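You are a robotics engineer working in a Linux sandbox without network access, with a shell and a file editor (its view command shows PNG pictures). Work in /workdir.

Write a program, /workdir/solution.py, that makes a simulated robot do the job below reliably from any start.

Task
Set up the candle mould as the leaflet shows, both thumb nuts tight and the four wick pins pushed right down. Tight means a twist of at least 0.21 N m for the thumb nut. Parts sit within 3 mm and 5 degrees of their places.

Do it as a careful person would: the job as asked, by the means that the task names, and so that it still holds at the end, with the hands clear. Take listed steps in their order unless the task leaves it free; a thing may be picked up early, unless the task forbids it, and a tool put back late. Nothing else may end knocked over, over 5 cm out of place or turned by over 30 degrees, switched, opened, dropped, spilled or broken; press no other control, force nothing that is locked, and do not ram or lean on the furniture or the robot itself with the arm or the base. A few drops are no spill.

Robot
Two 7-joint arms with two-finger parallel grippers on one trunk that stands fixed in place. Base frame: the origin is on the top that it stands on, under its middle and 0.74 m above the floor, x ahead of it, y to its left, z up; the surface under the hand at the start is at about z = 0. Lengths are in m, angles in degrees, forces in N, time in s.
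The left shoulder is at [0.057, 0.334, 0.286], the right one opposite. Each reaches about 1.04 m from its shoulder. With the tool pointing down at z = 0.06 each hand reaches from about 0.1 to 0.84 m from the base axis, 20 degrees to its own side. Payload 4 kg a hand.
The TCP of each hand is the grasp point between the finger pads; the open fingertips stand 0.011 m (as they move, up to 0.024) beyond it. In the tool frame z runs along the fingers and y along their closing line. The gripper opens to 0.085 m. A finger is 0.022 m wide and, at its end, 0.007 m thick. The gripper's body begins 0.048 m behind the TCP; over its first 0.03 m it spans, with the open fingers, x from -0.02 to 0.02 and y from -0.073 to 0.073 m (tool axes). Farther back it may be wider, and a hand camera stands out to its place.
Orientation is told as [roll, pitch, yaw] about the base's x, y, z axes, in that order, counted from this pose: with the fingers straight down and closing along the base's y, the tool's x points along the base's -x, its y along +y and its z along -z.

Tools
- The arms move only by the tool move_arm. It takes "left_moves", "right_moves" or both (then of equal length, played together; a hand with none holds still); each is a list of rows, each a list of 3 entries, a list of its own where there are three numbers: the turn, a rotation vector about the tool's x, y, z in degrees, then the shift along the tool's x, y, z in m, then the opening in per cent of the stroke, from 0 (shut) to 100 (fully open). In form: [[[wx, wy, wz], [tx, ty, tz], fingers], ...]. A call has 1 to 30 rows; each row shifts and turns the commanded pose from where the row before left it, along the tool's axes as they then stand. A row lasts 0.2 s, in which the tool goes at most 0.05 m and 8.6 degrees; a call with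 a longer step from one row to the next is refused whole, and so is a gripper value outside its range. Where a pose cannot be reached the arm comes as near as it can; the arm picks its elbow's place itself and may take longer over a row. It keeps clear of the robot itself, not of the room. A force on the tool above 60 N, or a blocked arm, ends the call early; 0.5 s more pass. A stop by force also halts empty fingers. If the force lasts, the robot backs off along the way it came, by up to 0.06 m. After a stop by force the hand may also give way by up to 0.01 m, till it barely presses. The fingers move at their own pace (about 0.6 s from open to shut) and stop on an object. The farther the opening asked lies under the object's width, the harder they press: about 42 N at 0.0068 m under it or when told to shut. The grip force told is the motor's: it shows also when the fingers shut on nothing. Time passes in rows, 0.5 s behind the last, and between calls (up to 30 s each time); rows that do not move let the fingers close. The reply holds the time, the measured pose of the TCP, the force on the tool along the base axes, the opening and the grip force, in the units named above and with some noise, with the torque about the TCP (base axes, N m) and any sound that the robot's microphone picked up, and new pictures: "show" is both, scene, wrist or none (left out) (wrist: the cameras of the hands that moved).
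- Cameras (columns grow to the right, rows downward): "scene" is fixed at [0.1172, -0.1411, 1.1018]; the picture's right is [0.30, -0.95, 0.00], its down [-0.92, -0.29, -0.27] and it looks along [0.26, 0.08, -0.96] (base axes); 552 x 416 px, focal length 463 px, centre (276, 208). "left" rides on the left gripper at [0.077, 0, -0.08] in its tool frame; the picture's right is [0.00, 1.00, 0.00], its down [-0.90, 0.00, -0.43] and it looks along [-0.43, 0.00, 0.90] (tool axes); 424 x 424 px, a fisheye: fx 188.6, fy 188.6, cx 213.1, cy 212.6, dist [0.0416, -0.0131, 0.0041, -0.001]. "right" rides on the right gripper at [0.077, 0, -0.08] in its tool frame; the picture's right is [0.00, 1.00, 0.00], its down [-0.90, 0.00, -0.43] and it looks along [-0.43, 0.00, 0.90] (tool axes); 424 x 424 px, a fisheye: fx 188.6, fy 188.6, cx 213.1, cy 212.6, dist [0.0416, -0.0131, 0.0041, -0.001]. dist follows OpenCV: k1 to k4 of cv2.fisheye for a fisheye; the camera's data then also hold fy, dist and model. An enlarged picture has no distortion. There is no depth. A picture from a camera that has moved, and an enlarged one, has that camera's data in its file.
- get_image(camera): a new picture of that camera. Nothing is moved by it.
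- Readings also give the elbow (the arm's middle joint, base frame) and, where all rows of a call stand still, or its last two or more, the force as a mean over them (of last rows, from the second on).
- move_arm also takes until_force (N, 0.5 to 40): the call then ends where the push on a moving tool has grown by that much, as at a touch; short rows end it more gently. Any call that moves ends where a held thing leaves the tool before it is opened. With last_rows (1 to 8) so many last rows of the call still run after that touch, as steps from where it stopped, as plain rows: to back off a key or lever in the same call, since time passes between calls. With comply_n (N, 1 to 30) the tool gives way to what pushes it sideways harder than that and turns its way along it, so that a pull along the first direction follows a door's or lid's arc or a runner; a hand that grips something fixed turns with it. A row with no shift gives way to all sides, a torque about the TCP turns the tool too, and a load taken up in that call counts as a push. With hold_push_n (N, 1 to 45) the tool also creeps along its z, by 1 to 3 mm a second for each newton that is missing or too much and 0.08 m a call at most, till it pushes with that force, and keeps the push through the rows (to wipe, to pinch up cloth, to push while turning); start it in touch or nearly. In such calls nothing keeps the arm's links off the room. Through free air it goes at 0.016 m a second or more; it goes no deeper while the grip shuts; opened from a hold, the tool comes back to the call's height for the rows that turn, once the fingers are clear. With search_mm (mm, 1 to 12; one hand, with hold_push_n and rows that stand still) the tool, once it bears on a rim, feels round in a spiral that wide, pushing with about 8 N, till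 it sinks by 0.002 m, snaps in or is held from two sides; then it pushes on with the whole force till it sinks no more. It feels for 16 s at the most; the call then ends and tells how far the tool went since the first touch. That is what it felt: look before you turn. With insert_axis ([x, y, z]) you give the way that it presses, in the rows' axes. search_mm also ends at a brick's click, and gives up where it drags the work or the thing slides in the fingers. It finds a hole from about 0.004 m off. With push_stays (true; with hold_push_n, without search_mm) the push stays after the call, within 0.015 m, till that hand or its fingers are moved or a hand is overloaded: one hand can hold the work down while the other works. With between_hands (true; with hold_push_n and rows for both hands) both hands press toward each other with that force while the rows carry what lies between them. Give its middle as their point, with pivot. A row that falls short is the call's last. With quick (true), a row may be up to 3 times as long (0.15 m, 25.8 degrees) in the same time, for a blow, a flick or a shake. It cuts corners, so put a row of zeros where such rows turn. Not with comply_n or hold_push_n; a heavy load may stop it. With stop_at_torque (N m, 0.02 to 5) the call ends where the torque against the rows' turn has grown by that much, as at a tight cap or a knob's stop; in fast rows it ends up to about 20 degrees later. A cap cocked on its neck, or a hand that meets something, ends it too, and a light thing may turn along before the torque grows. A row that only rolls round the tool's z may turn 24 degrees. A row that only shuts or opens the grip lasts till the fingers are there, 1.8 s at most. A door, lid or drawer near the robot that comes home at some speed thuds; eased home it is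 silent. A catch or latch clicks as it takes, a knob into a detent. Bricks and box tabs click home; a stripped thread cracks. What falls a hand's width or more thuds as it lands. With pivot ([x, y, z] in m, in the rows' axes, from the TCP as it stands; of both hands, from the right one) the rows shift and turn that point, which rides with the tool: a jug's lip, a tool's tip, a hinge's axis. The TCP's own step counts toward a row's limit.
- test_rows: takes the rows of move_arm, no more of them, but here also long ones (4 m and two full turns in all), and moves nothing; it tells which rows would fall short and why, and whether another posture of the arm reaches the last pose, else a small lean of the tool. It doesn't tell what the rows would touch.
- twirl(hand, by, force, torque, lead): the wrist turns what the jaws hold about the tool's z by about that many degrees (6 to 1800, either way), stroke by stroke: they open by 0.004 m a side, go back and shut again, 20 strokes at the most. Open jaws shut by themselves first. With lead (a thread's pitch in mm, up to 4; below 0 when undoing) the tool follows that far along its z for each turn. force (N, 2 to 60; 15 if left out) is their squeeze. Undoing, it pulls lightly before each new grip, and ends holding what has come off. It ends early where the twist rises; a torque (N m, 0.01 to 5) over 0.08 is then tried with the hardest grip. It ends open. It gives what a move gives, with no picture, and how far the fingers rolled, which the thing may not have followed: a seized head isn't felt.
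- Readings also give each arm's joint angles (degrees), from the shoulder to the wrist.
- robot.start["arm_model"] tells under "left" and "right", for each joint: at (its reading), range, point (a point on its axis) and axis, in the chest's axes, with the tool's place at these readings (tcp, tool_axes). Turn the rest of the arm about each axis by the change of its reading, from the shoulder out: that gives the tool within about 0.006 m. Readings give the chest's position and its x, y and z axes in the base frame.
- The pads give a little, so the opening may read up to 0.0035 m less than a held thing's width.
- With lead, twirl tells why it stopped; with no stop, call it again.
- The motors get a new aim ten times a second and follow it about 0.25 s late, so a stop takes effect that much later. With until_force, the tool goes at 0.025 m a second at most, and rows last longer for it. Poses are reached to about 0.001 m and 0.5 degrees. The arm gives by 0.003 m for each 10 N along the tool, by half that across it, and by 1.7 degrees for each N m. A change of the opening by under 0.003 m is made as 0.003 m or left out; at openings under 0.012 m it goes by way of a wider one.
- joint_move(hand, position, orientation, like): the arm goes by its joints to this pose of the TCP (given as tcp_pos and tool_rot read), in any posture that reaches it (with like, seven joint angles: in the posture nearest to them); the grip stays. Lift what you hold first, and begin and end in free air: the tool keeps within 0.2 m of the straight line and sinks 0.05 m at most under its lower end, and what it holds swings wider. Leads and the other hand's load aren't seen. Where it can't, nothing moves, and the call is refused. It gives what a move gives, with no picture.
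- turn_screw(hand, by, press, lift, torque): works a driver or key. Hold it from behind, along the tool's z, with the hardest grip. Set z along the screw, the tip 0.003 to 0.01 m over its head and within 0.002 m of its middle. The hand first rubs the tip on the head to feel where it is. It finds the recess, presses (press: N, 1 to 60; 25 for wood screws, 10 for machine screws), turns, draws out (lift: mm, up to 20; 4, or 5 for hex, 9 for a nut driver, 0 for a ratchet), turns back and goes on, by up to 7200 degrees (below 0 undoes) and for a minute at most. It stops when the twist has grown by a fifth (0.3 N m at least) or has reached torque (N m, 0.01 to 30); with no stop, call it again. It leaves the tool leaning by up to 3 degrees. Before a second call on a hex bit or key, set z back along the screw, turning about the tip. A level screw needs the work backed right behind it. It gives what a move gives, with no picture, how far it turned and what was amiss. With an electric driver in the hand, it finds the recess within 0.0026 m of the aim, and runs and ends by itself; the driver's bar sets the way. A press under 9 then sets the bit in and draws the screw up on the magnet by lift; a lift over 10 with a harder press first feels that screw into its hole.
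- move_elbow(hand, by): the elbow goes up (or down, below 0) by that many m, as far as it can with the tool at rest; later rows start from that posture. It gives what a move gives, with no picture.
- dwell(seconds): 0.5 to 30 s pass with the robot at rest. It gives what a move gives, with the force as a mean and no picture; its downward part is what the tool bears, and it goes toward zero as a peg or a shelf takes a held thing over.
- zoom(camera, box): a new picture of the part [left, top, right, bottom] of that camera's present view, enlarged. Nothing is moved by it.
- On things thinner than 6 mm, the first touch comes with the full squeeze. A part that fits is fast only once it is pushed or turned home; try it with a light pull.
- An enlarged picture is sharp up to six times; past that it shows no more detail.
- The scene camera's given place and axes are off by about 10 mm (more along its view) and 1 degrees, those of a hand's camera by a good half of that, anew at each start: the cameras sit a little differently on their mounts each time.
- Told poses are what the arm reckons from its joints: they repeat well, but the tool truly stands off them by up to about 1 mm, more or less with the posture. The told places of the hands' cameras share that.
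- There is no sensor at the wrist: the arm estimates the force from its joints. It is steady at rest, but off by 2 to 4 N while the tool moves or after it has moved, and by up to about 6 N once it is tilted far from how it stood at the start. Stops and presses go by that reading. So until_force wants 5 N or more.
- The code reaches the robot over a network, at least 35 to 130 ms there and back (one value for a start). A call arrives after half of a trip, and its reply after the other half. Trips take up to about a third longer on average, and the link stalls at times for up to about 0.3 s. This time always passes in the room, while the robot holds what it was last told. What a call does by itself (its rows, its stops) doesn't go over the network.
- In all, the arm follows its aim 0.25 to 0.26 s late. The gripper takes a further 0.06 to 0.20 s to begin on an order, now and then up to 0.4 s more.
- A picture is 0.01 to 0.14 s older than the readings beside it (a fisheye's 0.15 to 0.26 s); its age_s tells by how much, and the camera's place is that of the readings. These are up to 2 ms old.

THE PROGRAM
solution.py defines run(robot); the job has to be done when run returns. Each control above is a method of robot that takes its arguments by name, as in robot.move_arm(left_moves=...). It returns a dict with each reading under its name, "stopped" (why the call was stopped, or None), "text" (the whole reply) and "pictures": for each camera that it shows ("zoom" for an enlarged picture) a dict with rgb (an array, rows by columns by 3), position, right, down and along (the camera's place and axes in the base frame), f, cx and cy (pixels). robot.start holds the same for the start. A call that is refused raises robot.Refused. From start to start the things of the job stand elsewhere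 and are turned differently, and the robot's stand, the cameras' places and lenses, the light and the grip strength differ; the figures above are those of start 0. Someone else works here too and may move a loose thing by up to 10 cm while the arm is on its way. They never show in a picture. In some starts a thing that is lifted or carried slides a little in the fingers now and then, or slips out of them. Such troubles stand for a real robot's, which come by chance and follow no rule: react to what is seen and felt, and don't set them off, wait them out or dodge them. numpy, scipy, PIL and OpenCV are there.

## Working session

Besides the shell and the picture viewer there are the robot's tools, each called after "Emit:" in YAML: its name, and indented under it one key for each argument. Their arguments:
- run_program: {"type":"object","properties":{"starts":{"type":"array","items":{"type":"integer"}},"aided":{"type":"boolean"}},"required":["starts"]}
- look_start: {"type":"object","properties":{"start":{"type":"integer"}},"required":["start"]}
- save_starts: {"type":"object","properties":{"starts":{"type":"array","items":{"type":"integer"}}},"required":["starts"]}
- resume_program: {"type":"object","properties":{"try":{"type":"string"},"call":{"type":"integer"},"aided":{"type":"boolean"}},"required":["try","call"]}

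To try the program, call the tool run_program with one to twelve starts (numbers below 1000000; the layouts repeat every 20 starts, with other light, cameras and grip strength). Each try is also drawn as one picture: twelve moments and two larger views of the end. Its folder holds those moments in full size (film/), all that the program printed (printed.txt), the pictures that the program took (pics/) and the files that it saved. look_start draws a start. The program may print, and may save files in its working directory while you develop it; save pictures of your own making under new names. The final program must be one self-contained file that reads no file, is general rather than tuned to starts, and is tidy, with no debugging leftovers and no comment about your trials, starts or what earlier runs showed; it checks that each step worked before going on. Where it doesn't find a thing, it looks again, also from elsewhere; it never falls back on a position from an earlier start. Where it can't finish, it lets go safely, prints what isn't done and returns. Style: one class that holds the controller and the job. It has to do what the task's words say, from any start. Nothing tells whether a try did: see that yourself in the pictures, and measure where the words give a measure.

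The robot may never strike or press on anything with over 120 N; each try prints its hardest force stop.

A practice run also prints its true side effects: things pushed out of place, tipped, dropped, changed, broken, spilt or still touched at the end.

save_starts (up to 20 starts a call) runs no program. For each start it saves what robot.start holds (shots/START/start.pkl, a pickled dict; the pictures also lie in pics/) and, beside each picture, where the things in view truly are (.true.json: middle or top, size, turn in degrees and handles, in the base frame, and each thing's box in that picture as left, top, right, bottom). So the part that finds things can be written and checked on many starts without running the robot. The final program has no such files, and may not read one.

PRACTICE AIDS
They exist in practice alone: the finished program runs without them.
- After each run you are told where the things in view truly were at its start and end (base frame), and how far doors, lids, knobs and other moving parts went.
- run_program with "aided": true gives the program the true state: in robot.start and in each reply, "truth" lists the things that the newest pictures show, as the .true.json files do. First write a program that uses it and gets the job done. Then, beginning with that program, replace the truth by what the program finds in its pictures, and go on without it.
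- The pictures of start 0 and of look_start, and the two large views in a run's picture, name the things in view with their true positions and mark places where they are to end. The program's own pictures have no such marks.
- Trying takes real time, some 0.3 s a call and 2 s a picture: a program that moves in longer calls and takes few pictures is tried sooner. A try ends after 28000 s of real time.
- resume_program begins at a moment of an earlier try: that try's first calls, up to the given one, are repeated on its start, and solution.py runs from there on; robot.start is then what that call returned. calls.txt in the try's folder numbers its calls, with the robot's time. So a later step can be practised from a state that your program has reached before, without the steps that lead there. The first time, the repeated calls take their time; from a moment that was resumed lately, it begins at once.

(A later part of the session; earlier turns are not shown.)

View /workdir/runs/026_start232/film.png

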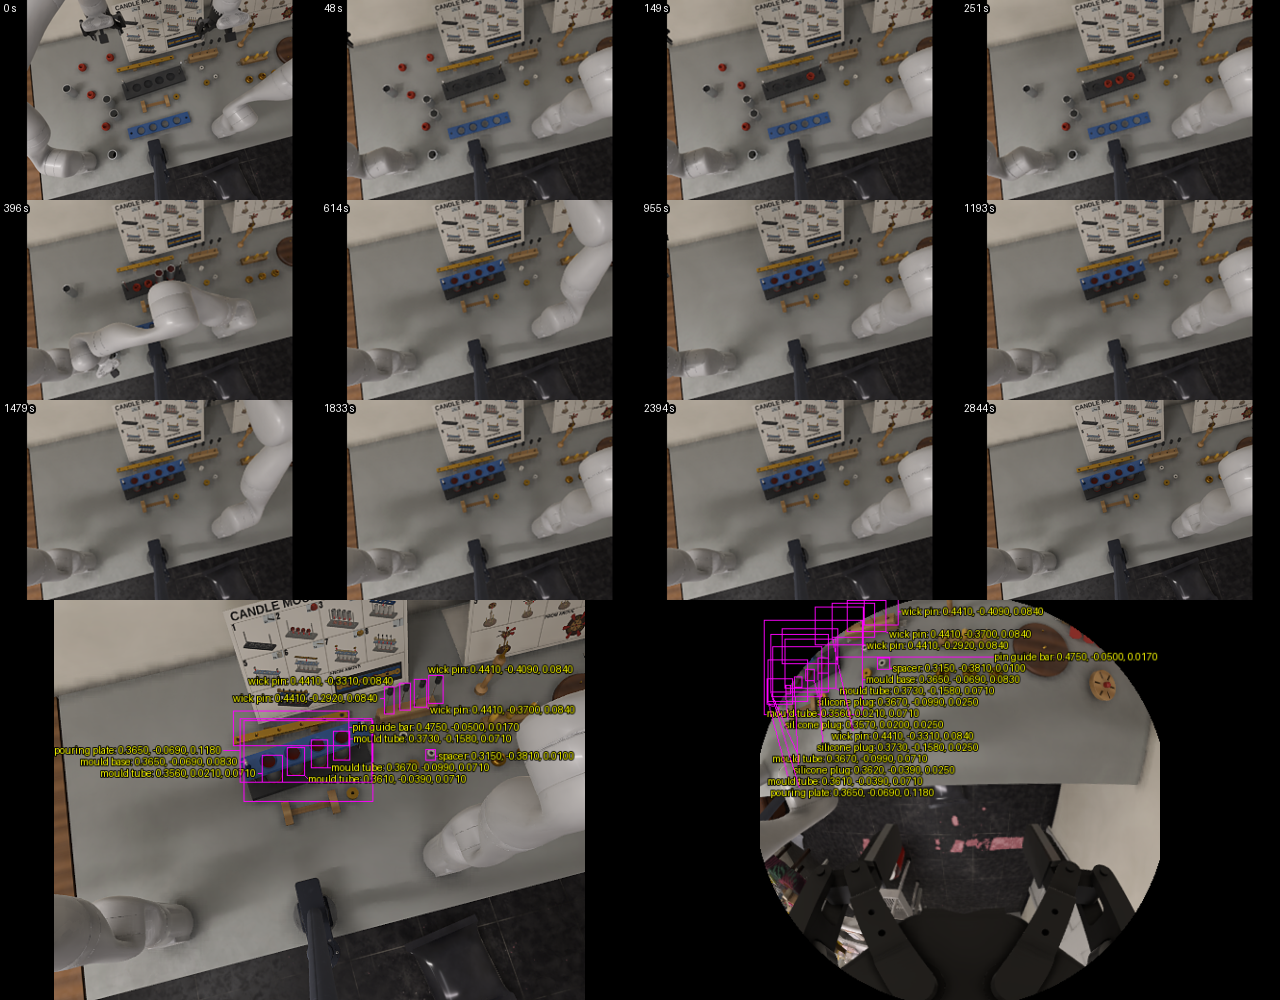

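```bash
cd /workdir; sed -n 322,412p runs/026_start232/log.txt | cut -c1-210 | grep -v "dwell\|joint "; ls runs/026_start232 | grep "f0[345]"
```

```text
  choose 0s left cost 6.5 pick 1.0 put 1.0 w54 tilt -20 plate at [142.1 -40.4   1.9] lean 1
      #367 t480 move_ l  [356.   20.1 224.7] [ 0.1  0.  64.7] F[-1.1  0.6 -0.1] T[-10 -23   2] w66.1 g0 
    fit locate plate #370 [-1.5 -2.1 -2.8][0.3 0.5 0.1] m0.94 n1504
      #373 t487 move_ l  [144.5 -48.8 225. ] [  0.  -20.   92.2] F[-0.1  0.5 -0.5] T[-9 -5  3] w66.1 g0 
      #374 t495 move_ l until=9 [145.2 -48.2  50.9] [ -0.5 -20.   91.8] F[-0.2  0.2  3. ] T[-21   1   9] w66.1 g0 
    fit locate plate #375 [0.4 0.2 0.3][ 0.3  0.1 -0. ] m0.92 n1067
      #378 t497 move_ l until=9 [144.3 -48.7  24.7] [  0.  -20.1  92.2] F[0.3 1.2 0.9] T[-23  -3  -3] w66.1 g0 
      #379 t499 move_ l  [144.4 -48.9  24.8] [ -0.1 -20.1  92.2] F[0.  1.  1.3] T[-17   5  -9] w54.0 g21 
      #380 t500 move_ l  [143.6 -49.1  44.3] [ -0.1 -20.1  92.2] F[-0.1  2.2 -4.8] T[-45  -5  -8] w54.0 g21 
      #381 t502 move_ l  [145.9 -48.  225.9] [  0.  -19.9  92.2] F[-0.2  1.7 -5.3] T[-22  -7  -4] w54.0 g21 
    fit look_in_hand plate #384 [ 0.3  0.1 -0.1][0.  0.1 0.1] m0.76 n246
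    fit locate_base base #385 [-0.5  0.  -0.2][-0.   0.   0.2] m0.68 n437
      #388 t506 move_ l  [365.4 -75.7 221.4] [  0.  -20.   95.2] F[-0.4  2.1 -4.4] T[-38 -13   0] w54.0 g21 
      #389 t508 move_ l until=9 [365.7 -76.7 200.2] [  0.  -20.   95.2] F[-1.  -0.5 -3.4] T[ -1 -18   5] w54.0 g21 
    fit look_in_hand plate #390 [-0.1  0.   0.1][-0.  0. -0.] m0.76 n245
      #391 t510 move_ l until=9 [364.3 -77.  194.6] [  0.  -20.   95.2] F[-0.1  2.1 -4.2] T[-36  -4  22] w54.0 g20 
      #392 t511 move_ l until=9 [365.6 -76.3 195.4] [ -0.2 -20.4  94.8] F[ 0.8  2.5 -1.8] T[-53   2  21] w54.0 g21 
      #393 t512 move_ l until=9 [364.6 -76.4 194.6] [  0.  -19.9  95.2] F[ 1.9  1.  -4.1] T[-19  14  26] w54.0 g20 
      #394 t513 move_ l until=9 [364.6 -76.4 194.6] [  0.  -19.9  95.2] F[ 1.9  1.  -4.1] T[-18  14  27] w54.0 g21 
  line_up 0s plate [-0.3  0.  58.8 -0.7 -0.  57.8]
      #395 t515 move_ l until=7 [365.5 -76.8 183.7] [ -0.1 -20.4  95.3] F[ 0.   2.1 -3.5] T[-38 -14   1] w54.0 g21 
    fit look_in_hand plate #396 [-0.1  0.  -0. ][ 0.   0.3 -0. ] m0.77 n246
  engage 0s plate nudge [ 0. -0.  0.][-0. -0. -0.] at [ 0.8 -0.1 47.5  0.  -0.2 47.5]
      #397 t519 move_ l until=7 [365.2 -76.4 135.6] [ -0.1 -20.4  95.3] F[ 0.4  1.6 -1. ] T[-35   8  15] w54.0 g21 stopped in row 15 (left hand): TOUCH
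    fit look_in_hand plate #398 [-0.2  0.1 -0.2][ 0.  -0.1 -0. ] m0.90 n292
  lower 0s plate[ 0.3 -0.1 -0.3][-0.1 -0.1  0.2]
      #399 t520 move_ l  [365.3 -76.5 135.7] [ -0.1 -20.4  95.3] F[0.3 2.3 1.3] T[-48  -3  11] w63.8 g0 
      #400 t521 move_ l  [365.3 -76.4 155.5] [ -0.1 -20.4  95.3] F[ 0.7  2.9 -1.4] T[-41   6  10] w63.8 g0 
      #401 t522 move_ l  [365.4 -76.8 225.7] [ -0.1 -20.3  95.3] F[0.8 2.8 0.4] T[-42   1  -6] w63.8 g0 
      #404 t526 move_ l  [365.  -68.9 225. ] [  0.    0.1 120.1] F[0.1 1.4 0.7] T[-17  -3  -2] w84.7 g0 
    fit locate_base base #405 [ 1.1 -1.   0.1][ 0. -0. -0.] m0.17 n183
!! locate_base: RuntimeError the mould is not where it was
!! install: RuntimeError the mould is not where it was
  SEEK base [364.3 -69.3  -0.2]
      #409 t534 move_ l  [376.8  33.9 420.3] [ 0.  -0.2 42.8] F[-0.4  0.1 -0.8] T[ 5 -2 -5] w84.7 g0 
      #422 t551 move_ r  [ 249.  -192.1  419.7] [  0.   0. -47.] F[-0.2 -0.2  0.4] T[  6 -48  17] w85.1 g0 
  find_base 4s False [364.3 -69.3  -0.2][-0.  0. 95.]
      #432 t559 move_ r  [172.9 -89.  420.2] [  0.   0. -47.] F[ 1.2  0.3 -0.4] T[ -6 -16  -7] w85.1 g0 
  find_base 5s False [364.3 -69.3  -0.2][-0.  0. 95.]
      #446 t583 move_ l  [260.2 108.5 420.4] [-0.3  0.  42.8] F[0.1 2.1 0.3] T[-23   5  -5] w84.7 g0 
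  find_base 5s False [364.3 -69.3  -0.2][-0.  0. 95.]
      #456 t593 move_ l  [134.6 -37.9 420. ] [-0.2 -0.1 43. ] F[-2.8  0.9  0.2] T[-17 -35  -1] w84.7 g0 
  find_base 5s False [364.3 -69.3  -0.2][-0.  0. 95.]
      #469 t616 move_ r  [ 486.2 -270.7  420. ] [  0.1  -0.1 -47.2] F[0.7 0.6 0.2] T[-35 -29   8] w85.1 g0 
  find_base 6s False [364.3 -69.3  -0.2][-0.  0. 95.]
      #482 t636 move_ l  [523.8 209.1 419.9] [ 0.   0.2 43.1] F[-0.7  1.7 -0.2] T[-30 -17  -4] w84.7 g0 
  find_base 5s False [364.3 -69.3  -0.2][-0.  0. 95.]
      #495 t653 move_ r  [ 161.2 -398.8  420.3] [  0.1   0.  -92.2] F[0.  0.4 0.3] T[-11 -51  38] w85.1 g0 
  find_base 5s False [364.3 -69.3  -0.2][-0.  0. 95.]
      #505 t663 move_ r  [ 399.1 -467.7  419.8] [  0.1   0.2 -47.2] F[-0.1  0.5  0.7] T[-24 -26   2] w85.1 g0 
  find_base 6s False [364.3 -69.3  -0.2][-0.  0. 95.]
      #517 t681 move_ l  [428.9 352.3 420.3] [-0.1 -0.1 43. ] F[-1.6  3.  -0.2] T[-29 -13  -2] w84.7 g0 
  find_base 6s False [364.3 -69.3  -0.2][-0.  0. 95.]
      #527 t691 move_ l  [189.6 381.1 420.3] [-0.1 -0.1 43. ] F[-1.3  2.5 -1.1] T[-29 -11 -11] w84.7 g0 
  find_base 6s False [364.3 -69.3  -0.2][-0.  0. 95.]
  seek 58s base [364.3 -69.3  -0.2] missing False
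      #537 t704 move_ l  [364.6 -69.3 224.9] [ 0.1  0.1 59.9] F[-0.8  1.8  0.4] T[-38  -4  -5] w84.7 g0 
    fit locate_base base #538 [-0.4 -0.2  0.1][ 0.  0. -0.] m0.29 n323
!! locate_base: RuntimeError the mould is not where it was
!! install: RuntimeError the mould is not where it was
  SEEK base [364.3 -69.3  -0.2]
      #542 t709 move_ l  [377.5  34.2 420.2] [ 0.   0.2 43. ] F[-1.5 -0.2 -0.7] T[  1 -21  -1] w84.7 g0 
f0303.jpg
f0306.jpg
f0313.jpg
f0314.jpg
f0314.pkl
f0317.jpg
f0320.jpg
f0326.jpg
f0328.jpg
f0332.jpg
f0332.pkl
f0339.jpg
f0342.jpg
f0349.jpg
f0350.jpg
f0350.pkl
f0353.jpg
f0353.pkl
f0356.jpg
f0360.jpg
f0362.jpg
f0366.jpg
f0366.pkl
f0370.jpg
f0375.jpg
f0384.jpg
f0385.jpg
f0385.pkl
f0390.jpg
f0396.jpg
f0398.jpg
f0405.jpg
f0405.pkl
f0538.jpg
f0538.pkl
```

```bash
cd /workdir; cat dev/mont.py; python dev/mont.py 2 620 runs/026_start232/f0405.jpg runs/026_start232/f0538.jpg runs/026_start229/f0118.jpg runs/026_start236/f0444.jpg; for s in 229 236; do grep "locate_base" runs/026_start$s/log.txt | sed 's/.*m\(0\.[0-9]*\) n\([0-9]*\)/\1:\2/' | tr '\n' ' '; echo; done; cat dev/live.py
```

```text
import sys,cv2,numpy as np
def mont(files,out,cols=3,size=600,label=True):
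    ims=[]
    for f in files:
        im=cv2.imread(f) if isinstance(f,str) else f
        s=size/max(im.shape[:2]); im=cv2.resize(im,None,fx=s,fy=s,interpolation=cv2.INTER_CUBIC if s>1 else cv2.INTER_AREA)
        c=np.zeros((size,size,3),np.uint8); c[:min(size,im.shape[0]),:min(size,im.shape[1])]=im[:size,:size]
        if label and isinstance(f,str): cv2.putText(c,f.split('/')[-1][:-4],(4,16),0,0.5,(0,255,0),1)
        ims.append(c)
    while len(ims)%cols: ims.append(np.zeros_like(ims[0]))
    cv2.imwrite(out,np.vstack([np.hstack(ims[i:i+cols]) for i in range(0,len(ims),cols)]))
if __name__=='__main__':
    mont(sys.argv[3:],'/workdir/v/a.png',int(sys.argv[1]),int(sys.argv[2]))
0.81:714 0.75:404 0.40:300 0.79:296 0.76:603 0.86:296 0.79:691 0.75:406 0.72:691 0.77:460 0.70:802 0.80:413 0.58:786 0.72:364 0.68:815 0.84:330 0.74:337 0.81:840 0.77:880 0.79:1016 0.79:971 0.85:1106 0.75:978 0.85:1292 0.79:922 0.80:1296 0.66:672 
0.77:629 0.75:240 0.69:665 0.78:324 0.76:680 0.80:327 0.84:738 0.83:463 0.64:664 0.58:292 0.55:642 0.58:349 0.63:873 0.72:455 0.49:613 0.51:367 0.87:519 0.80:582 0.85:726 0.86:932 0.78:673 0.75:730 0.70:723 0.79:1135 0.73:903 0.69:830 
import os,pickle,glob,time,sys
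exec(''.join(open('/workdir/src/'+f).read() for f in sorted(os.listdir('/workdir/src'))))
np.set_printoptions(precision=1,suppress=True,linewidth=200)
NAMES={'silicone plug':'plug','mould tube':'tube','wick pin':'pin','pouring plate':'plate','pin guide bar':'bar','spacer':'spacer','mould base':'base','thumb nut':'nut'}
def P(p): return f"{p[:3,3]*1000}{twist(p)/DEG}"
def mkv(d):
    v=make_view(d['pic'],d['pose']); v.tool=d['tool']; v.boxes=d['boxes']; v.dist=d['dist']; return v
def load_chart(f):
    vs,limbs=pickle.load(open(f,'rb')); vs=[mkv(d) for d in vs]; return make_chart(vs[0],vs[1:],limbs)
def chart_pic(ch):
    l=ch.colours
    return np.uint8(np.clip(np.dstack([l['light']+2*l['blue'],l['light']+l['yellow'],l['light']+2*l['red']+l['yellow']])*90+128,0,255)*(0.3+0.7*ch.seen[...,None]))[::-1,::-1]
def load_state(run,n=None):
    d0=f'/workdir/runs/{run}/'; fs=sorted(glob.glob(d0+'state*.pkl')); f=fs[-1] if n is None else d0+f'state{n:04d}.pkl'
    d=pickle.load(open(f,'rb')); st=pickle.load(open(d0+'start.pkl','rb'))
    class R: start=st
    s=MouldSetter(R)
    old='placed' not in d
    for a,x in zip(s.arms,d.pop('arms')):
        a.parked,a.opening,a.held=x[1:4]
        if not old: a.mount=x[0]
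    s.now.update(d.pop('now',{}))
    for t in d['loose']: t.askew=getattr(t,'askew',False)
    s.__dict__.update(d); s.clutter=s.clutter.astype(np.float32); return s
def map_pic(s,x0=-.05,x1=.75,y0=-.65,y1=.65):
    im=cv2.applyColorMap(np.uint8(np.clip(s.height_map()/0.3,0,1)**.5*255),cv2.COLORMAP_BONE)
    c=s.clutter>0; im[c,2]=np.uint8(np.clip(100+s.clutter[c]/.29*155,0,255)); im[c,0]//=2
    (r0,c0),(r1,c1)=map_cells(np.array([[x0,y0,0],[x1,y1,0]]))
    return im[r0:r1,c0:c1][::-1,::-1]
def crop(im,x0=-.05,x1=.75,y0=-.65,y1=.65):
    (r0,c0),(r1,c1)=map_cells(np.array([[x0,y0,0],[x1,y1,0]])); return im[::-1,::-1][r0:r1,c0:c1][::-1,::-1]
import json
def pic_of(d,n):
    calls=[int(l.split()[0]) for l in open(d+'/calls.txt') if l.split() and l.split()[-1] in('zoom','get_image')]
    fs=sorted((int(os.path.basename(g).split('_')[0]),g) for g in glob.glob(d+'/pics/*.png')); fs=[g for k,g in fs if k>0]
    g=fs[calls.index(n)]; j=json.load(open(g[:-3]+'json')); j['rgb']=cv2.imread(g)[:,:,::-1].copy(); return j
```

View /workdir/v/a.png

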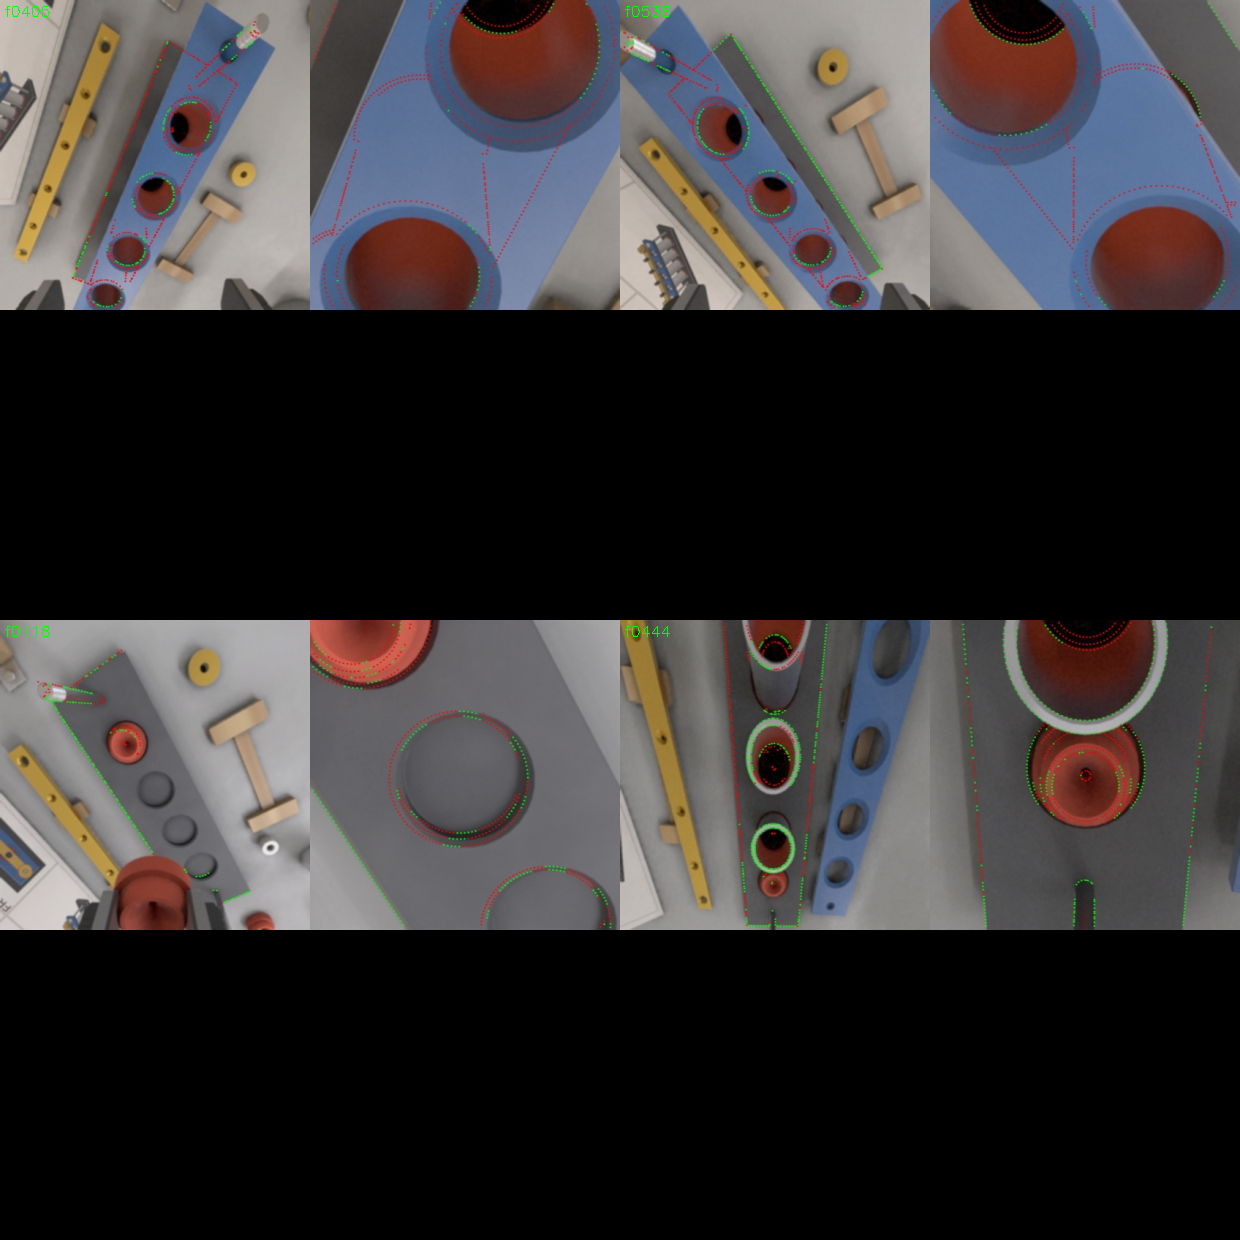

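```bash
cd /workdir; cat src/a_vision.py
```

```text
"""Sets up the candle mould: plugs, tubes, plate, spacers, bar, thumb nuts, wick pins.

Parts are found in the hand cameras' pictures and measured by fitting their edges.
Every move is planned against a height map of the table. Poses are 4 x 4 matrices
in metres; the shapes of the parts and of the hand are given in millimetres.
"""
from contextlib import contextmanager, suppress
from functools import lru_cache
from itertools import product
from types import SimpleNamespace as Bag

import cv2
import numpy as np
from numpy.linalg import inv, norm
from scipy.spatial import cKDTree
from scipy.spatial.transform import Rotation

MM = 0.001
DEG = np.pi / 180
UNITS = np.repeat([MM, DEG], 3)


# ---------------------------------------------------------------- geometry

def turn(vector):
    return Rotation.from_rotvec(vector).as_matrix()


def twist(rotation):
    return Rotation.from_matrix(rotation[:3, :3]).as_rotvec()


def frame(rotation=np.eye(3), place=(0, 0, 0)):
    pose = np.eye(4)
    pose[:3, :3], pose[:3, 3] = rotation, place
    return pose


def shift(x=0.0, y=0.0, z=0.0):
    return frame(place=(x, y, z))


def spin(yaw=0.0, tilt=0.0, roll=0.0):
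    return frame(Rotation.from_euler('xyz', [roll, tilt, yaw], degrees=True).as_matrix())


def apply(pose, points):
    return np.asarray(points) @ pose[:3, :3].T + pose[:3, 3]


def unit(vectors):
    return vectors / (norm(vectors, axis=-1, keepdims=True) + 1e-12)


def lean(pose):
    """Angle between the pose's z axis and the vertical, in degrees."""
    return float(np.arccos(np.clip(pose[2, 2], -1, 1)) / DEG)


def heading(pose):
    """Turn of the pose's x axis about the vertical, in degrees."""
    return np.arctan2(pose[1, 0], pose[0, 0]) / DEG


def apart(one, other):
    """Level distance between two poses."""
    return norm(one[:2, 3] - other[:2, 3])


def at_height(pose, z):
    return shift(z=z - pose[2, 3]) @ pose


DOWN = frame(np.diag([-1.0, 1.0, -1.0]))


# ------------------------------------------------------------------ shapes

def segment(start, end):
    """Points along a straight edge, each with the edge's direction."""
    start, end = np.array(start, float), np.array(end, float)
    count = max(2, int(norm(end - start) / 1.5))
    points = start + np.outer((np.arange(count) + 0.5) / count, end - start)
    return np.hstack([points, np.tile(unit(end - start), (count, 1))])


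def circle(x, z, radius):
    angle = np.linspace(0, 2 * np.pi, int(20 + 4 * radius), endpoint=False)
    cos, sin = np.cos(angle), np.sin(angle)
    return np.column_stack([x + radius * cos, radius * sin, z + 0 * cos, -sin, cos, 0 * cos])


def shape(box=None, lathe=None, holes=(), lines=(), faint=()):
    """A box or a turned body (rows of height and radius) with turned holes along x.

    The body's edges at the faint heights show in a picture only where they are its outline.
    """
    form = Bag(lathe=None, faint=faint, holes=[(x, np.array(rows, float)) for x, rows in holes])
    edges = [segment(*line) for line in lines]
    edges += [circle(x, z, r) for x, rows in holes for z, r in rows]
    if lathe:
        form.lathe = np.array(lathe, float)
        edges += [circle(0, z, r) for z, r in lathe if z not in faint]
        box = (2 * form.lathe[:, 1].max(),) * 2 + (lathe[-1][0],)
    elif box:
        ring = [(x * box[0] / 2, y * box[1] / 2) for x, y in ((-1, -1), (1, -1), (1, 1), (-1, 1))]
        for here, before in zip(ring, ring[-1:] + ring):
            edges += [segment(here + (z,), before + (z,)) for z in (0, box[2])]
            edges.append(segment(here + (0,), here + (box[2],)))
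    form.size = np.array(box or (0, 0, 0), float)
    form.bounds = form.size * [[-0.5, -0.5, 0], [0.5, 0.5, 1]]
    form.edges, form.reach = edges, norm(np.vstack(edges)[:, :3], axis=1).max()
    return form


def corners(form, pose):
    box = np.stack(np.meshgrid(*form.bounds.T), -1).reshape(-1, 3)
    return apply(pose, box * MM)


def upside_down(kind):
    """The move that puts a part's top where its foot was."""
    return shift(z=SHAPES[kind].size[2] * MM) @ spin(0, 180)


def solid(form, points):
    """Tells which points, all within the shape's bounds, lie in its material."""
    x, y, z = np.moveaxis(points, -1, 0)
    full = (z > 0.05) & (z < form.size[2] - 0.05)
    if form.lathe is not None:
        full &= np.hypot(x, y) < np.interp(z, *form.lathe.T) - 0.1
    for middle, rows in form.holes:
        full &= (np.hypot(x - middle, y) > np.interp(z, *rows.T) + 0.1) | (z < rows[0, 0])
    return full


def pierce(bounds, pose, points, eye):
    """Where the rays from the points to the eye enter and leave each box."""
    back = inv(pose)
    start = apply(back, points) / MM
    ray = apply(back, eye) / MM - start
    reach, ray = norm(ray, axis=1), unit(ray) + 1e-9
    steps = (bounds[..., None, :] - start) / ray
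    near = np.maximum(steps.min(-3).max(-1), 0.4)
    far = np.minimum(steps.max(-3).min(-1), reach)
    return start, ray, near, far


def hides(form, pose, points, eye):
    start, ray, near, far = pierce(form.bounds, pose, points, eye)
    hit = far > near
    steps = near[hit, None] + np.outer((far - near)[hit], np.linspace(0, 1, 32) ** 1.5)
    hit[hit] = solid(form, start[hit, None] + ray[hit, None] * steps[..., None]).any(1)
    return hit


def silhouette(form, eye):
    """The side lines and faint edges of a turned body as seen from the eye (in the shape's frame)."""
    if form.lathe is None:
        return []
    lines, runs = [], np.diff(form.lathe, axis=0, prepend=0)
    for (z0, r0), (z1, r1), before, after in zip(form.lathe, form.lathe[1:], runs, runs[1:]):
        ratio = (r0 + (r1 - r0) * (eye[2] - z0) / (z1 - z0)) / (norm(eye[:2]) + 1e-9)
        if z1 - z0 > 2 and abs(ratio) < 0.95:
            for angle in np.arctan2(eye[1], eye[0]) + np.arccos(ratio) * np.array([-1, 1]):
                cos, sin = np.cos(angle), np.sin(angle)
                lines.append(segment((r0 * cos, r0 * sin, z0), (r1 * cos, r1 * sin, z1)))
        if z0 in form.faint:
            ring = circle(0, z0, r0)
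            facing = [(ring[:, :2] @ eye[:2] / r0 - r0) * up - (eye[2] - z0) * out for up, out in (before, after)]
            lines.append(ring[np.prod(facing, axis=0) < 0])
    return lines


CELLS = (-90, -30, 30, 90)
RODS = (-137.5, 137.5)
LONG = ('plate', 'bar')
REVERSIBLE = ('tube', 'spacer')
PIN_HEAD = 0.1455
SHAPES = {
    'base': shape((320, 85, 20), holes=[(x, [(12, 20.5), (18, 20.5), (20, 22.4)]) for x in CELLS]),
    'rod': shape(lathe=[(0, 4), (145.3, 4), (146.5, 2.9)]),
    'plug': shape(lathe=[(0, 18.8), (1.2, 20), (14, 20), (14.01, 16.5), (21.8, 16.7), (26, 14.3)],
                  faint=(0, 1.2, 21.8), holes=[(0, [(0, 2.1), (13, 1.8), (26, 12.2)])]),
    'tube': shape(lathe=[(0, 20), (90, 20)], holes=[(0, [(0, 17), (89.2, 17)])]),
    'plate': shape((305, 54, 13), holes=[(x, [(7.7, 15.8), (13, 20.9)]) for x in CELLS]
                   + [(x, [(11, 4.4), (13, 6.35)]) for x in RODS]),
    'spacer': shape(lathe=[(0, 10), (20, 10)], holes=[(0, [(19, 4.5), (20, 5.5)])]),
    'bar': shape((305, 20, 10), holes=[(x, [(6.5, 1.9), (10, 5.25)]) for x in CELLS]
                 + [(x, [(8, 4.5), (10, 6.5)]) for x in RODS]),
    'nut': shape(lathe=[(0, 8), (4, 8), (4.01, 15), (16, 15)], holes=[(0, [(4, 4.2), (16, 4.2)])]),
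    'pin': shape(lathe=[(0, 1.5), (136, 1.5), (136.01, 6.8), (154.5, 6.8)]),
}


# ---------------------------------------------------------------- the hand

def fingertip(width):
    """How far the fingertips stand beyond the TCP at this opening (mm)."""
    return np.sqrt(57.5 ** 2 - (width / 2 - 5.6) ** 2) - 33


def finger_pads(width):
    """The edges of the finger pads that the hand's own camera sees."""
    end = fingertip(width) + 0.4
    root = end - 37.4
    lines = []
    for side in (-1, 1):
        face, seam, back = (side * (width / 2 + depth) for depth in (0.05, 1.6, 6.68))
        lines += [((11, y, root + 1), (11, y, end - 6)) for y in (face, seam, back)]
        lines += [((-11, face, root + 1), (-11, face, end - 6)), ((11, seam, root), (11, back, root)),
                  ((10, face, root), (-10, face, root)), ((5, face, end), (-5, face, end))]
    return shape(lines=lines)


def finger_boxes(width):
    """Boxes round the fingers, their links and the front of the gripper's body."""
    end, half = fingertip(width), width / 2
    rows = [(11, half, half + 7, end - 38, end), (11.5, half + 7, half + 13, end - 38, end - 6)]
    levels = np.linspace(end - 38, -66, 5)
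    outer = np.linspace(half + 32, 62 + width / 7, 5)
    inner = np.linspace(half, 0, 5)
    rows += [(19.5, inner[k + 1], outer[k + 1], levels[k + 1], levels[k]) for k in range(4)]
    rows += [(19.5, 0, outer[-1], -95, -66), (20, 0, 38, -80, -48)]
    return np.array([[[-x, min(side * a, side * b), z0], [x, max(side * a, side * b), z1]]
                     for x, a, b, z0, z1 in rows for side in (-1, 1)])


@lru_cache(maxsize=32)
def hand_points(width):
    """Points on the hand's outside, in metres in the tool frame."""
    others = [[[-55, -19, -120], [-30, 19, -79]], [[30, -20, -125], [99, 20, -79]],
              [[-45, -46, -165], [80, 46, -138]]]
    points = []
    for low, high in list(finger_boxes(width)) + others:
        axes = [np.linspace(a, b, int((b - a) / 5) + 2) for a, b in zip(low, high)]
        grid = np.stack(np.meshgrid(*axes), -1).reshape(-1, 3)
        points.append(grid[((grid == low) | (grid == high)).any(1)])
    for z in np.arange(-80, -360, -8):
        radius = np.interp(-z, [80, 100, 165, 170, 280, 300], [30, 38, 38, 46, 46, 52])
        points += [circle(0, z, r)[::4, :3] for r in (radius, radius - 6)]
    return np.vstack(points) * MM


# ------------------------------------------------------------------ vision

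def camera_pose(picture):
    left, _, right = np.linalg.svd(np.column_stack([picture['right'], picture['down'], picture['along']]))
    return frame(left @ right, picture['position'])


def make_view(picture, pose):
    """A picture, taken from this pose, with its colour gradients and their noise."""
    smooth = cv2.GaussianBlur(picture['rgb'].astype(np.float32), (0, 0), 1.0)
    gx, gy = (cv2.Sobel(smooth, cv2.CV_32F, *order, scale=16) for order in ((1, 0), (0, 1)))
    noise = max(32.0, float(np.median(np.sqrt((gx ** 2 + gy ** 2).sum(2)))))
    return Bag(pose=pose, f=picture['f'], centre=np.array([picture['cx'], picture['cy']]) - 0.5, dist=None,
               rgb=np.uint8(smooth), gx=np.int16(gx), gy=np.int16(gy), noise=noise)


def project(view, points):
    ray = (points - view.pose[:3, 3]) @ view.pose[:3, :3]
    if view.dist is None:
        return view.centre + view.f * ray[..., :2] / np.maximum(ray[..., 2:], 1e-4)
    angle = np.arctan2(norm(ray[..., :2], axis=-1), ray[..., 2])
    radius = view.f * angle * np.polyval([*view.dist[::-1], 1], angle ** 2)
    return view.centre + unit(ray[..., :2]) * radius[..., None]


def sample(image, pixels):
    flat = pixels.reshape(-1, 2).astype(np.float32)
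    table = np.pad(flat, ((0, 512 - len(flat) % 512), (0, 0))).reshape(-1, 512, 2)
    values = cv2.remap(image, table, None, cv2.INTER_LINEAR).reshape((-1,) + image.shape[2:])
    return values[:len(flat)].reshape(pixels.shape[:-1] + image.shape[2:])


def in_sight(view, points, screens=()):
    """Tells which points lie in the picture and are hidden by neither hand nor screens."""
    eye, pixels = view.pose[:3, 3], project(view, points)
    seen = ((pixels > 3) & (pixels < np.array(view.rgb.shape[1::-1]) - 4)).all(1)
    if view.boxes is not None:
        _, _, near, far = pierce(view.boxes, view.tool, points[seen], eye)
        seen[seen] = (far < near).all(0)
    for form, pose in screens:
        seen[seen] = ~hides(form, pose, points[seen], eye)
    return seen


def sight(view, parts, pivot, screens=()):
    """The edge points that the parts should show in the view; a fit moves them about pivot."""
    eye, rows = view.pose[:3, 3], []
    for form, pose in parts:
        for edge in form.edges + silhouette(form, apply(inv(pose), eye) / MM):
            rows.append(np.column_stack([apply(pose, edge[:, :3] * MM), edge[:, 3:] @ pose[:3, :3].T,
                                         np.full(len(edge), len(rows))]))
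    rows = np.vstack(rows)
    cells = np.column_stack([project(view, rows[:, :3]) // 4, rows[:, 6]])
    rows = rows[np.unique(cells, axis=0, return_index=True)[1]]
    rows = rows[abs((unit(eye - rows[:, :3]) * rows[:, 3:6]).sum(1)) < 0.98]
    rows = rows[in_sight(view, rows[:, :3], [*parts, *screens])]
    back = inv(pivot)
    found = Bag(view=view, pivot=pivot, points=apply(back, rows[:, :3]), along=rows[:, 3:6] @ back[:3, :3].T)
    if len(rows) > 8:
        pixels, normal, _ = edge_pixels(found, np.eye(4))
        near = cKDTree(pixels).query(pixels, 8)[1]
        gap = abs(((pixels[near] - pixels[:, None]) * normal[:, None]).sum(2))
        parallel = abs((normal[near] * normal[:, None]).sum(2)) > 0.9
        close = norm(pixels[near] - pixels[:, None], axis=2) < 8
        clear = ~(close & parallel & (gap < 3) & (rows[near, 6] != rows[:, None, 6])).any(1)
        found.points, found.along = found.points[clear], found.along[clear]
    return found


def edge_pixels(seen, change):
    """Pixels, edge normals and the pixels' derivatives by a further shift and turn."""
    pose = seen.pivot @ change
    points = apply(pose, seen.points)
    pixels = project(seen.view, points)
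    by_shift = np.stack([(project(seen.view, points + 1e-5 * axis) - pixels) / 1e-5
                         for axis in pose[:3, :3].T], -1)
    along = unit(np.einsum('nij,nj->ni', by_shift, seen.along))
    slope = np.concatenate([by_shift, np.cross(seen.points[:, None], by_shift)], -1)
    return pixels, along[:, ::-1] * [-1, 1], slope


def find_edges(view, pixels, normal, reach):
    """Offset along each normal to the likeliest edge within reach, and its weight."""
    half = int(np.ceil(reach)) + 1
    steps = np.arange(-half, half + 1.0)
    along = normal[:, ::-1] * [1, -1]
    probes = (pixels[:, None, None] + steps[:, None, None] * normal[:, None, None]
              + np.array([[-1.5], [0], [1.5]]) * along[:, None, None])
    gx, gy = sample(view.gx, probes).mean(2), sample(view.gy, probes).mean(2)
    across, lengthwise = (norm(gx * way[:, None, :1] + gy * way[:, None, 1:], axis=2)
                          for way in (normal, along))
    before, here, after = across[:, :-2], across[:, 1:-1], across[:, 2:]
    peak = (here >= before) & (here > after) & (here > 1.6 * view.noise) & (here > 2 * lengthwise[:, 1:-1])
    best = (peak * np.sqrt(here) * np.exp(-2 * (steps[1:-1] / half) ** 2)).argmax(1)
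    before, here, after, peak = (a[np.arange(len(best)), best] for a in (before, here, after, peak))
    fine = np.clip(0.5 * (before - after) / (before - 2 * here + after - 1e-9), -0.5, 0.5)
    return steps[1:-1][best] + fine, peak * here ** 2 / (here ** 2 + (3 * view.noise) ** 2)


def edge_field(view, blur):
    """The directions of the picture's sharp edges as double-angle vectors of length 0 to 1."""
    gx, gy = (g - cv2.GaussianBlur(g, (0, 0), 5) for g in (np.float32(view.gx), np.float32(view.gy)))
    xx, yy, xy = (np.einsum('ijk,ijk->ij', a, b) for a, b in ((gx, gx), (gy, gy), (gx, gy)))
    energy = cv2.dilate(xx + yy, np.ones((5, 5))) + (2 * view.noise) ** 2
    return cv2.GaussianBlur(np.dstack([(xx - yy) / energy, 2 * xy / energy]), (0, 0), blur)


def search(sights, spans, steps):
    """Tries a grid of shifts and turns; returns the one whose edges agree best."""
    axes = [np.arange(-round(span / step), round(span / step) + 1) * step for span, step in zip(spans, steps)]
    grid = np.stack(np.meshgrid(*axes), -1).reshape(-1, 6).astype(np.float32)
    score = -1e-3 * norm(grid / steps, axis=1)
    for seen in sights:
        if len(seen.points):
            pixels, normal, slope = (np.float32(a[::len(a) // 160 + 1]) for a in edge_pixels(seen, np.eye(4)))
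            blur = max(0.5, 0.5 * np.median(abs(slope[..., :3]).max((1, 2))) * steps[0])
            probes = pixels + (grid @ slope.reshape(-1, 6).T).reshape(len(grid), -1, 2)
            doubled = np.column_stack([normal[:, 0] ** 2 - normal[:, 1] ** 2, 2 * normal.prod(1)])
            score += sample(edge_field(seen.view, blur), probes).reshape(len(grid), -1) @ doubled.ravel()
    best = grid[score.argmax()]
    return frame(turn(best[3:]), best[:3])


def fit(sights, sigmas, offset=np.eye(4), reaches=(1.5, 1.0, 0.6, 0.6)):
    """Robust fit of the edges. The pivot already lies by offset from where it was expected."""
    sights = [seen for seen in sights if len(seen.points)]
    change, prior = np.eye(4), np.asarray(sigmas, float) ** -2
    if not sights:
        return Bag(change=change, match=0.0, count=0)
    for reach in reaches:
        rows = []
        for seen in sights:
            pixels, normal, slope = edge_pixels(seen, change)
            span = max(2.0, reach * MM * np.median(norm(slope[..., :3], axis=2)))
            rows.append(np.column_stack([np.einsum('ni,nij->nj', normal, slope),
                                         *find_edges(seen.view, pixels, normal, span),
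                                         np.full(len(pixels), span / 4)]))
        rows = np.vstack(rows)
        slope, (gap, weight, scale) = rows[:, :6], rows[:, 6:].T
        moved = np.concatenate([(offset @ change)[:3, 3], twist(offset @ change)])
        step = np.zeros(6)
        for widen in (3, 2, 1, 1, 1, 1):
            trust = weight / (1 + ((gap - slope @ step) / (scale * widen)) ** 2) / 4
            step = np.linalg.solve(slope.T @ (slope * trust[:, None]) + np.diag(prior),
                                   slope.T @ (trust * gap) - prior * moved)
        change = change @ frame(turn(step[3:]), step[:3])
    good = (weight > 0) & (abs(gap - slope @ step) < 2 * scale)
    return Bag(change=change, match=good.mean(), count=int(good.sum()))


def measure(views, parts, pivot, sigmas, spans=None, screens=()):
    """Where the rigid group of parts, given in the pivot's frame, really is.

    sigmas and spans hold three shifts in mm and three turns in degrees along the pivot's axes.
    """
    def sights(pose):
        return [sight(view, [(form, pose @ place) for form, place in parts], pose, screens) for view in views]

    offset = np.eye(4)
    if spans is not None:
        size = max(max(norm(place[:3, 3]) / MM, form.reach) for form, place in parts)
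        steps = max(1.0, max(spans[:3]) / 14) * np.array([1, 1, 2] + [1 / max(size, 20) / DEG] * 3)
        while (2 * np.rint(spans / steps) + 1).prod() > 30000:
            steps *= 1.1
        offset = search(sights(pivot), np.array(spans) * UNITS, steps * UNITS)
    result = fit(sights(pivot @ offset), np.array(sigmas) * UNITS, offset)
    result.pose = pivot @ offset @ result.change
    return result


def pin_swing(views, head):
    """By how many degrees a held pin has swung about its head (given in the tool frame),
    told from how far the two flanks of its shaft reach in most of the views."""
    swings = np.linspace(-14, 14, 141)
    tips = np.array([apply(head @ spin(0, swing), (0, 0, -PIN_HEAD)) for swing in swings])
    outward = np.argsort(norm(np.subtract(*(project(views[0], apply(views[0].tool, points))
                                            for points in (tips, head[:3, 3]))), axis=1))
    across = np.add.outer(np.arange(-3, 3.1, 0.3), (-2.5, -0.9, 0.9, 2.5)) * MM
    probes = tips[outward, None, None] + across[..., None] * head[:3, 1]
    shades = np.array([sample(np.float32(view.rgb), project(view, apply(view.tool, probes))) for view in views])
    flanks = np.median(norm(shades[..., ::2, :] - shades[..., 1::2, :], axis=-1).min(-1), axis=0)
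    score = np.cumsum(np.log(cv2.dilate(flanks, np.ones((1, 3))) / 10 + 1e-3).clip(-1, 0.5), axis=0)
    return swings[outward[score.max(1).argmax()]]
```

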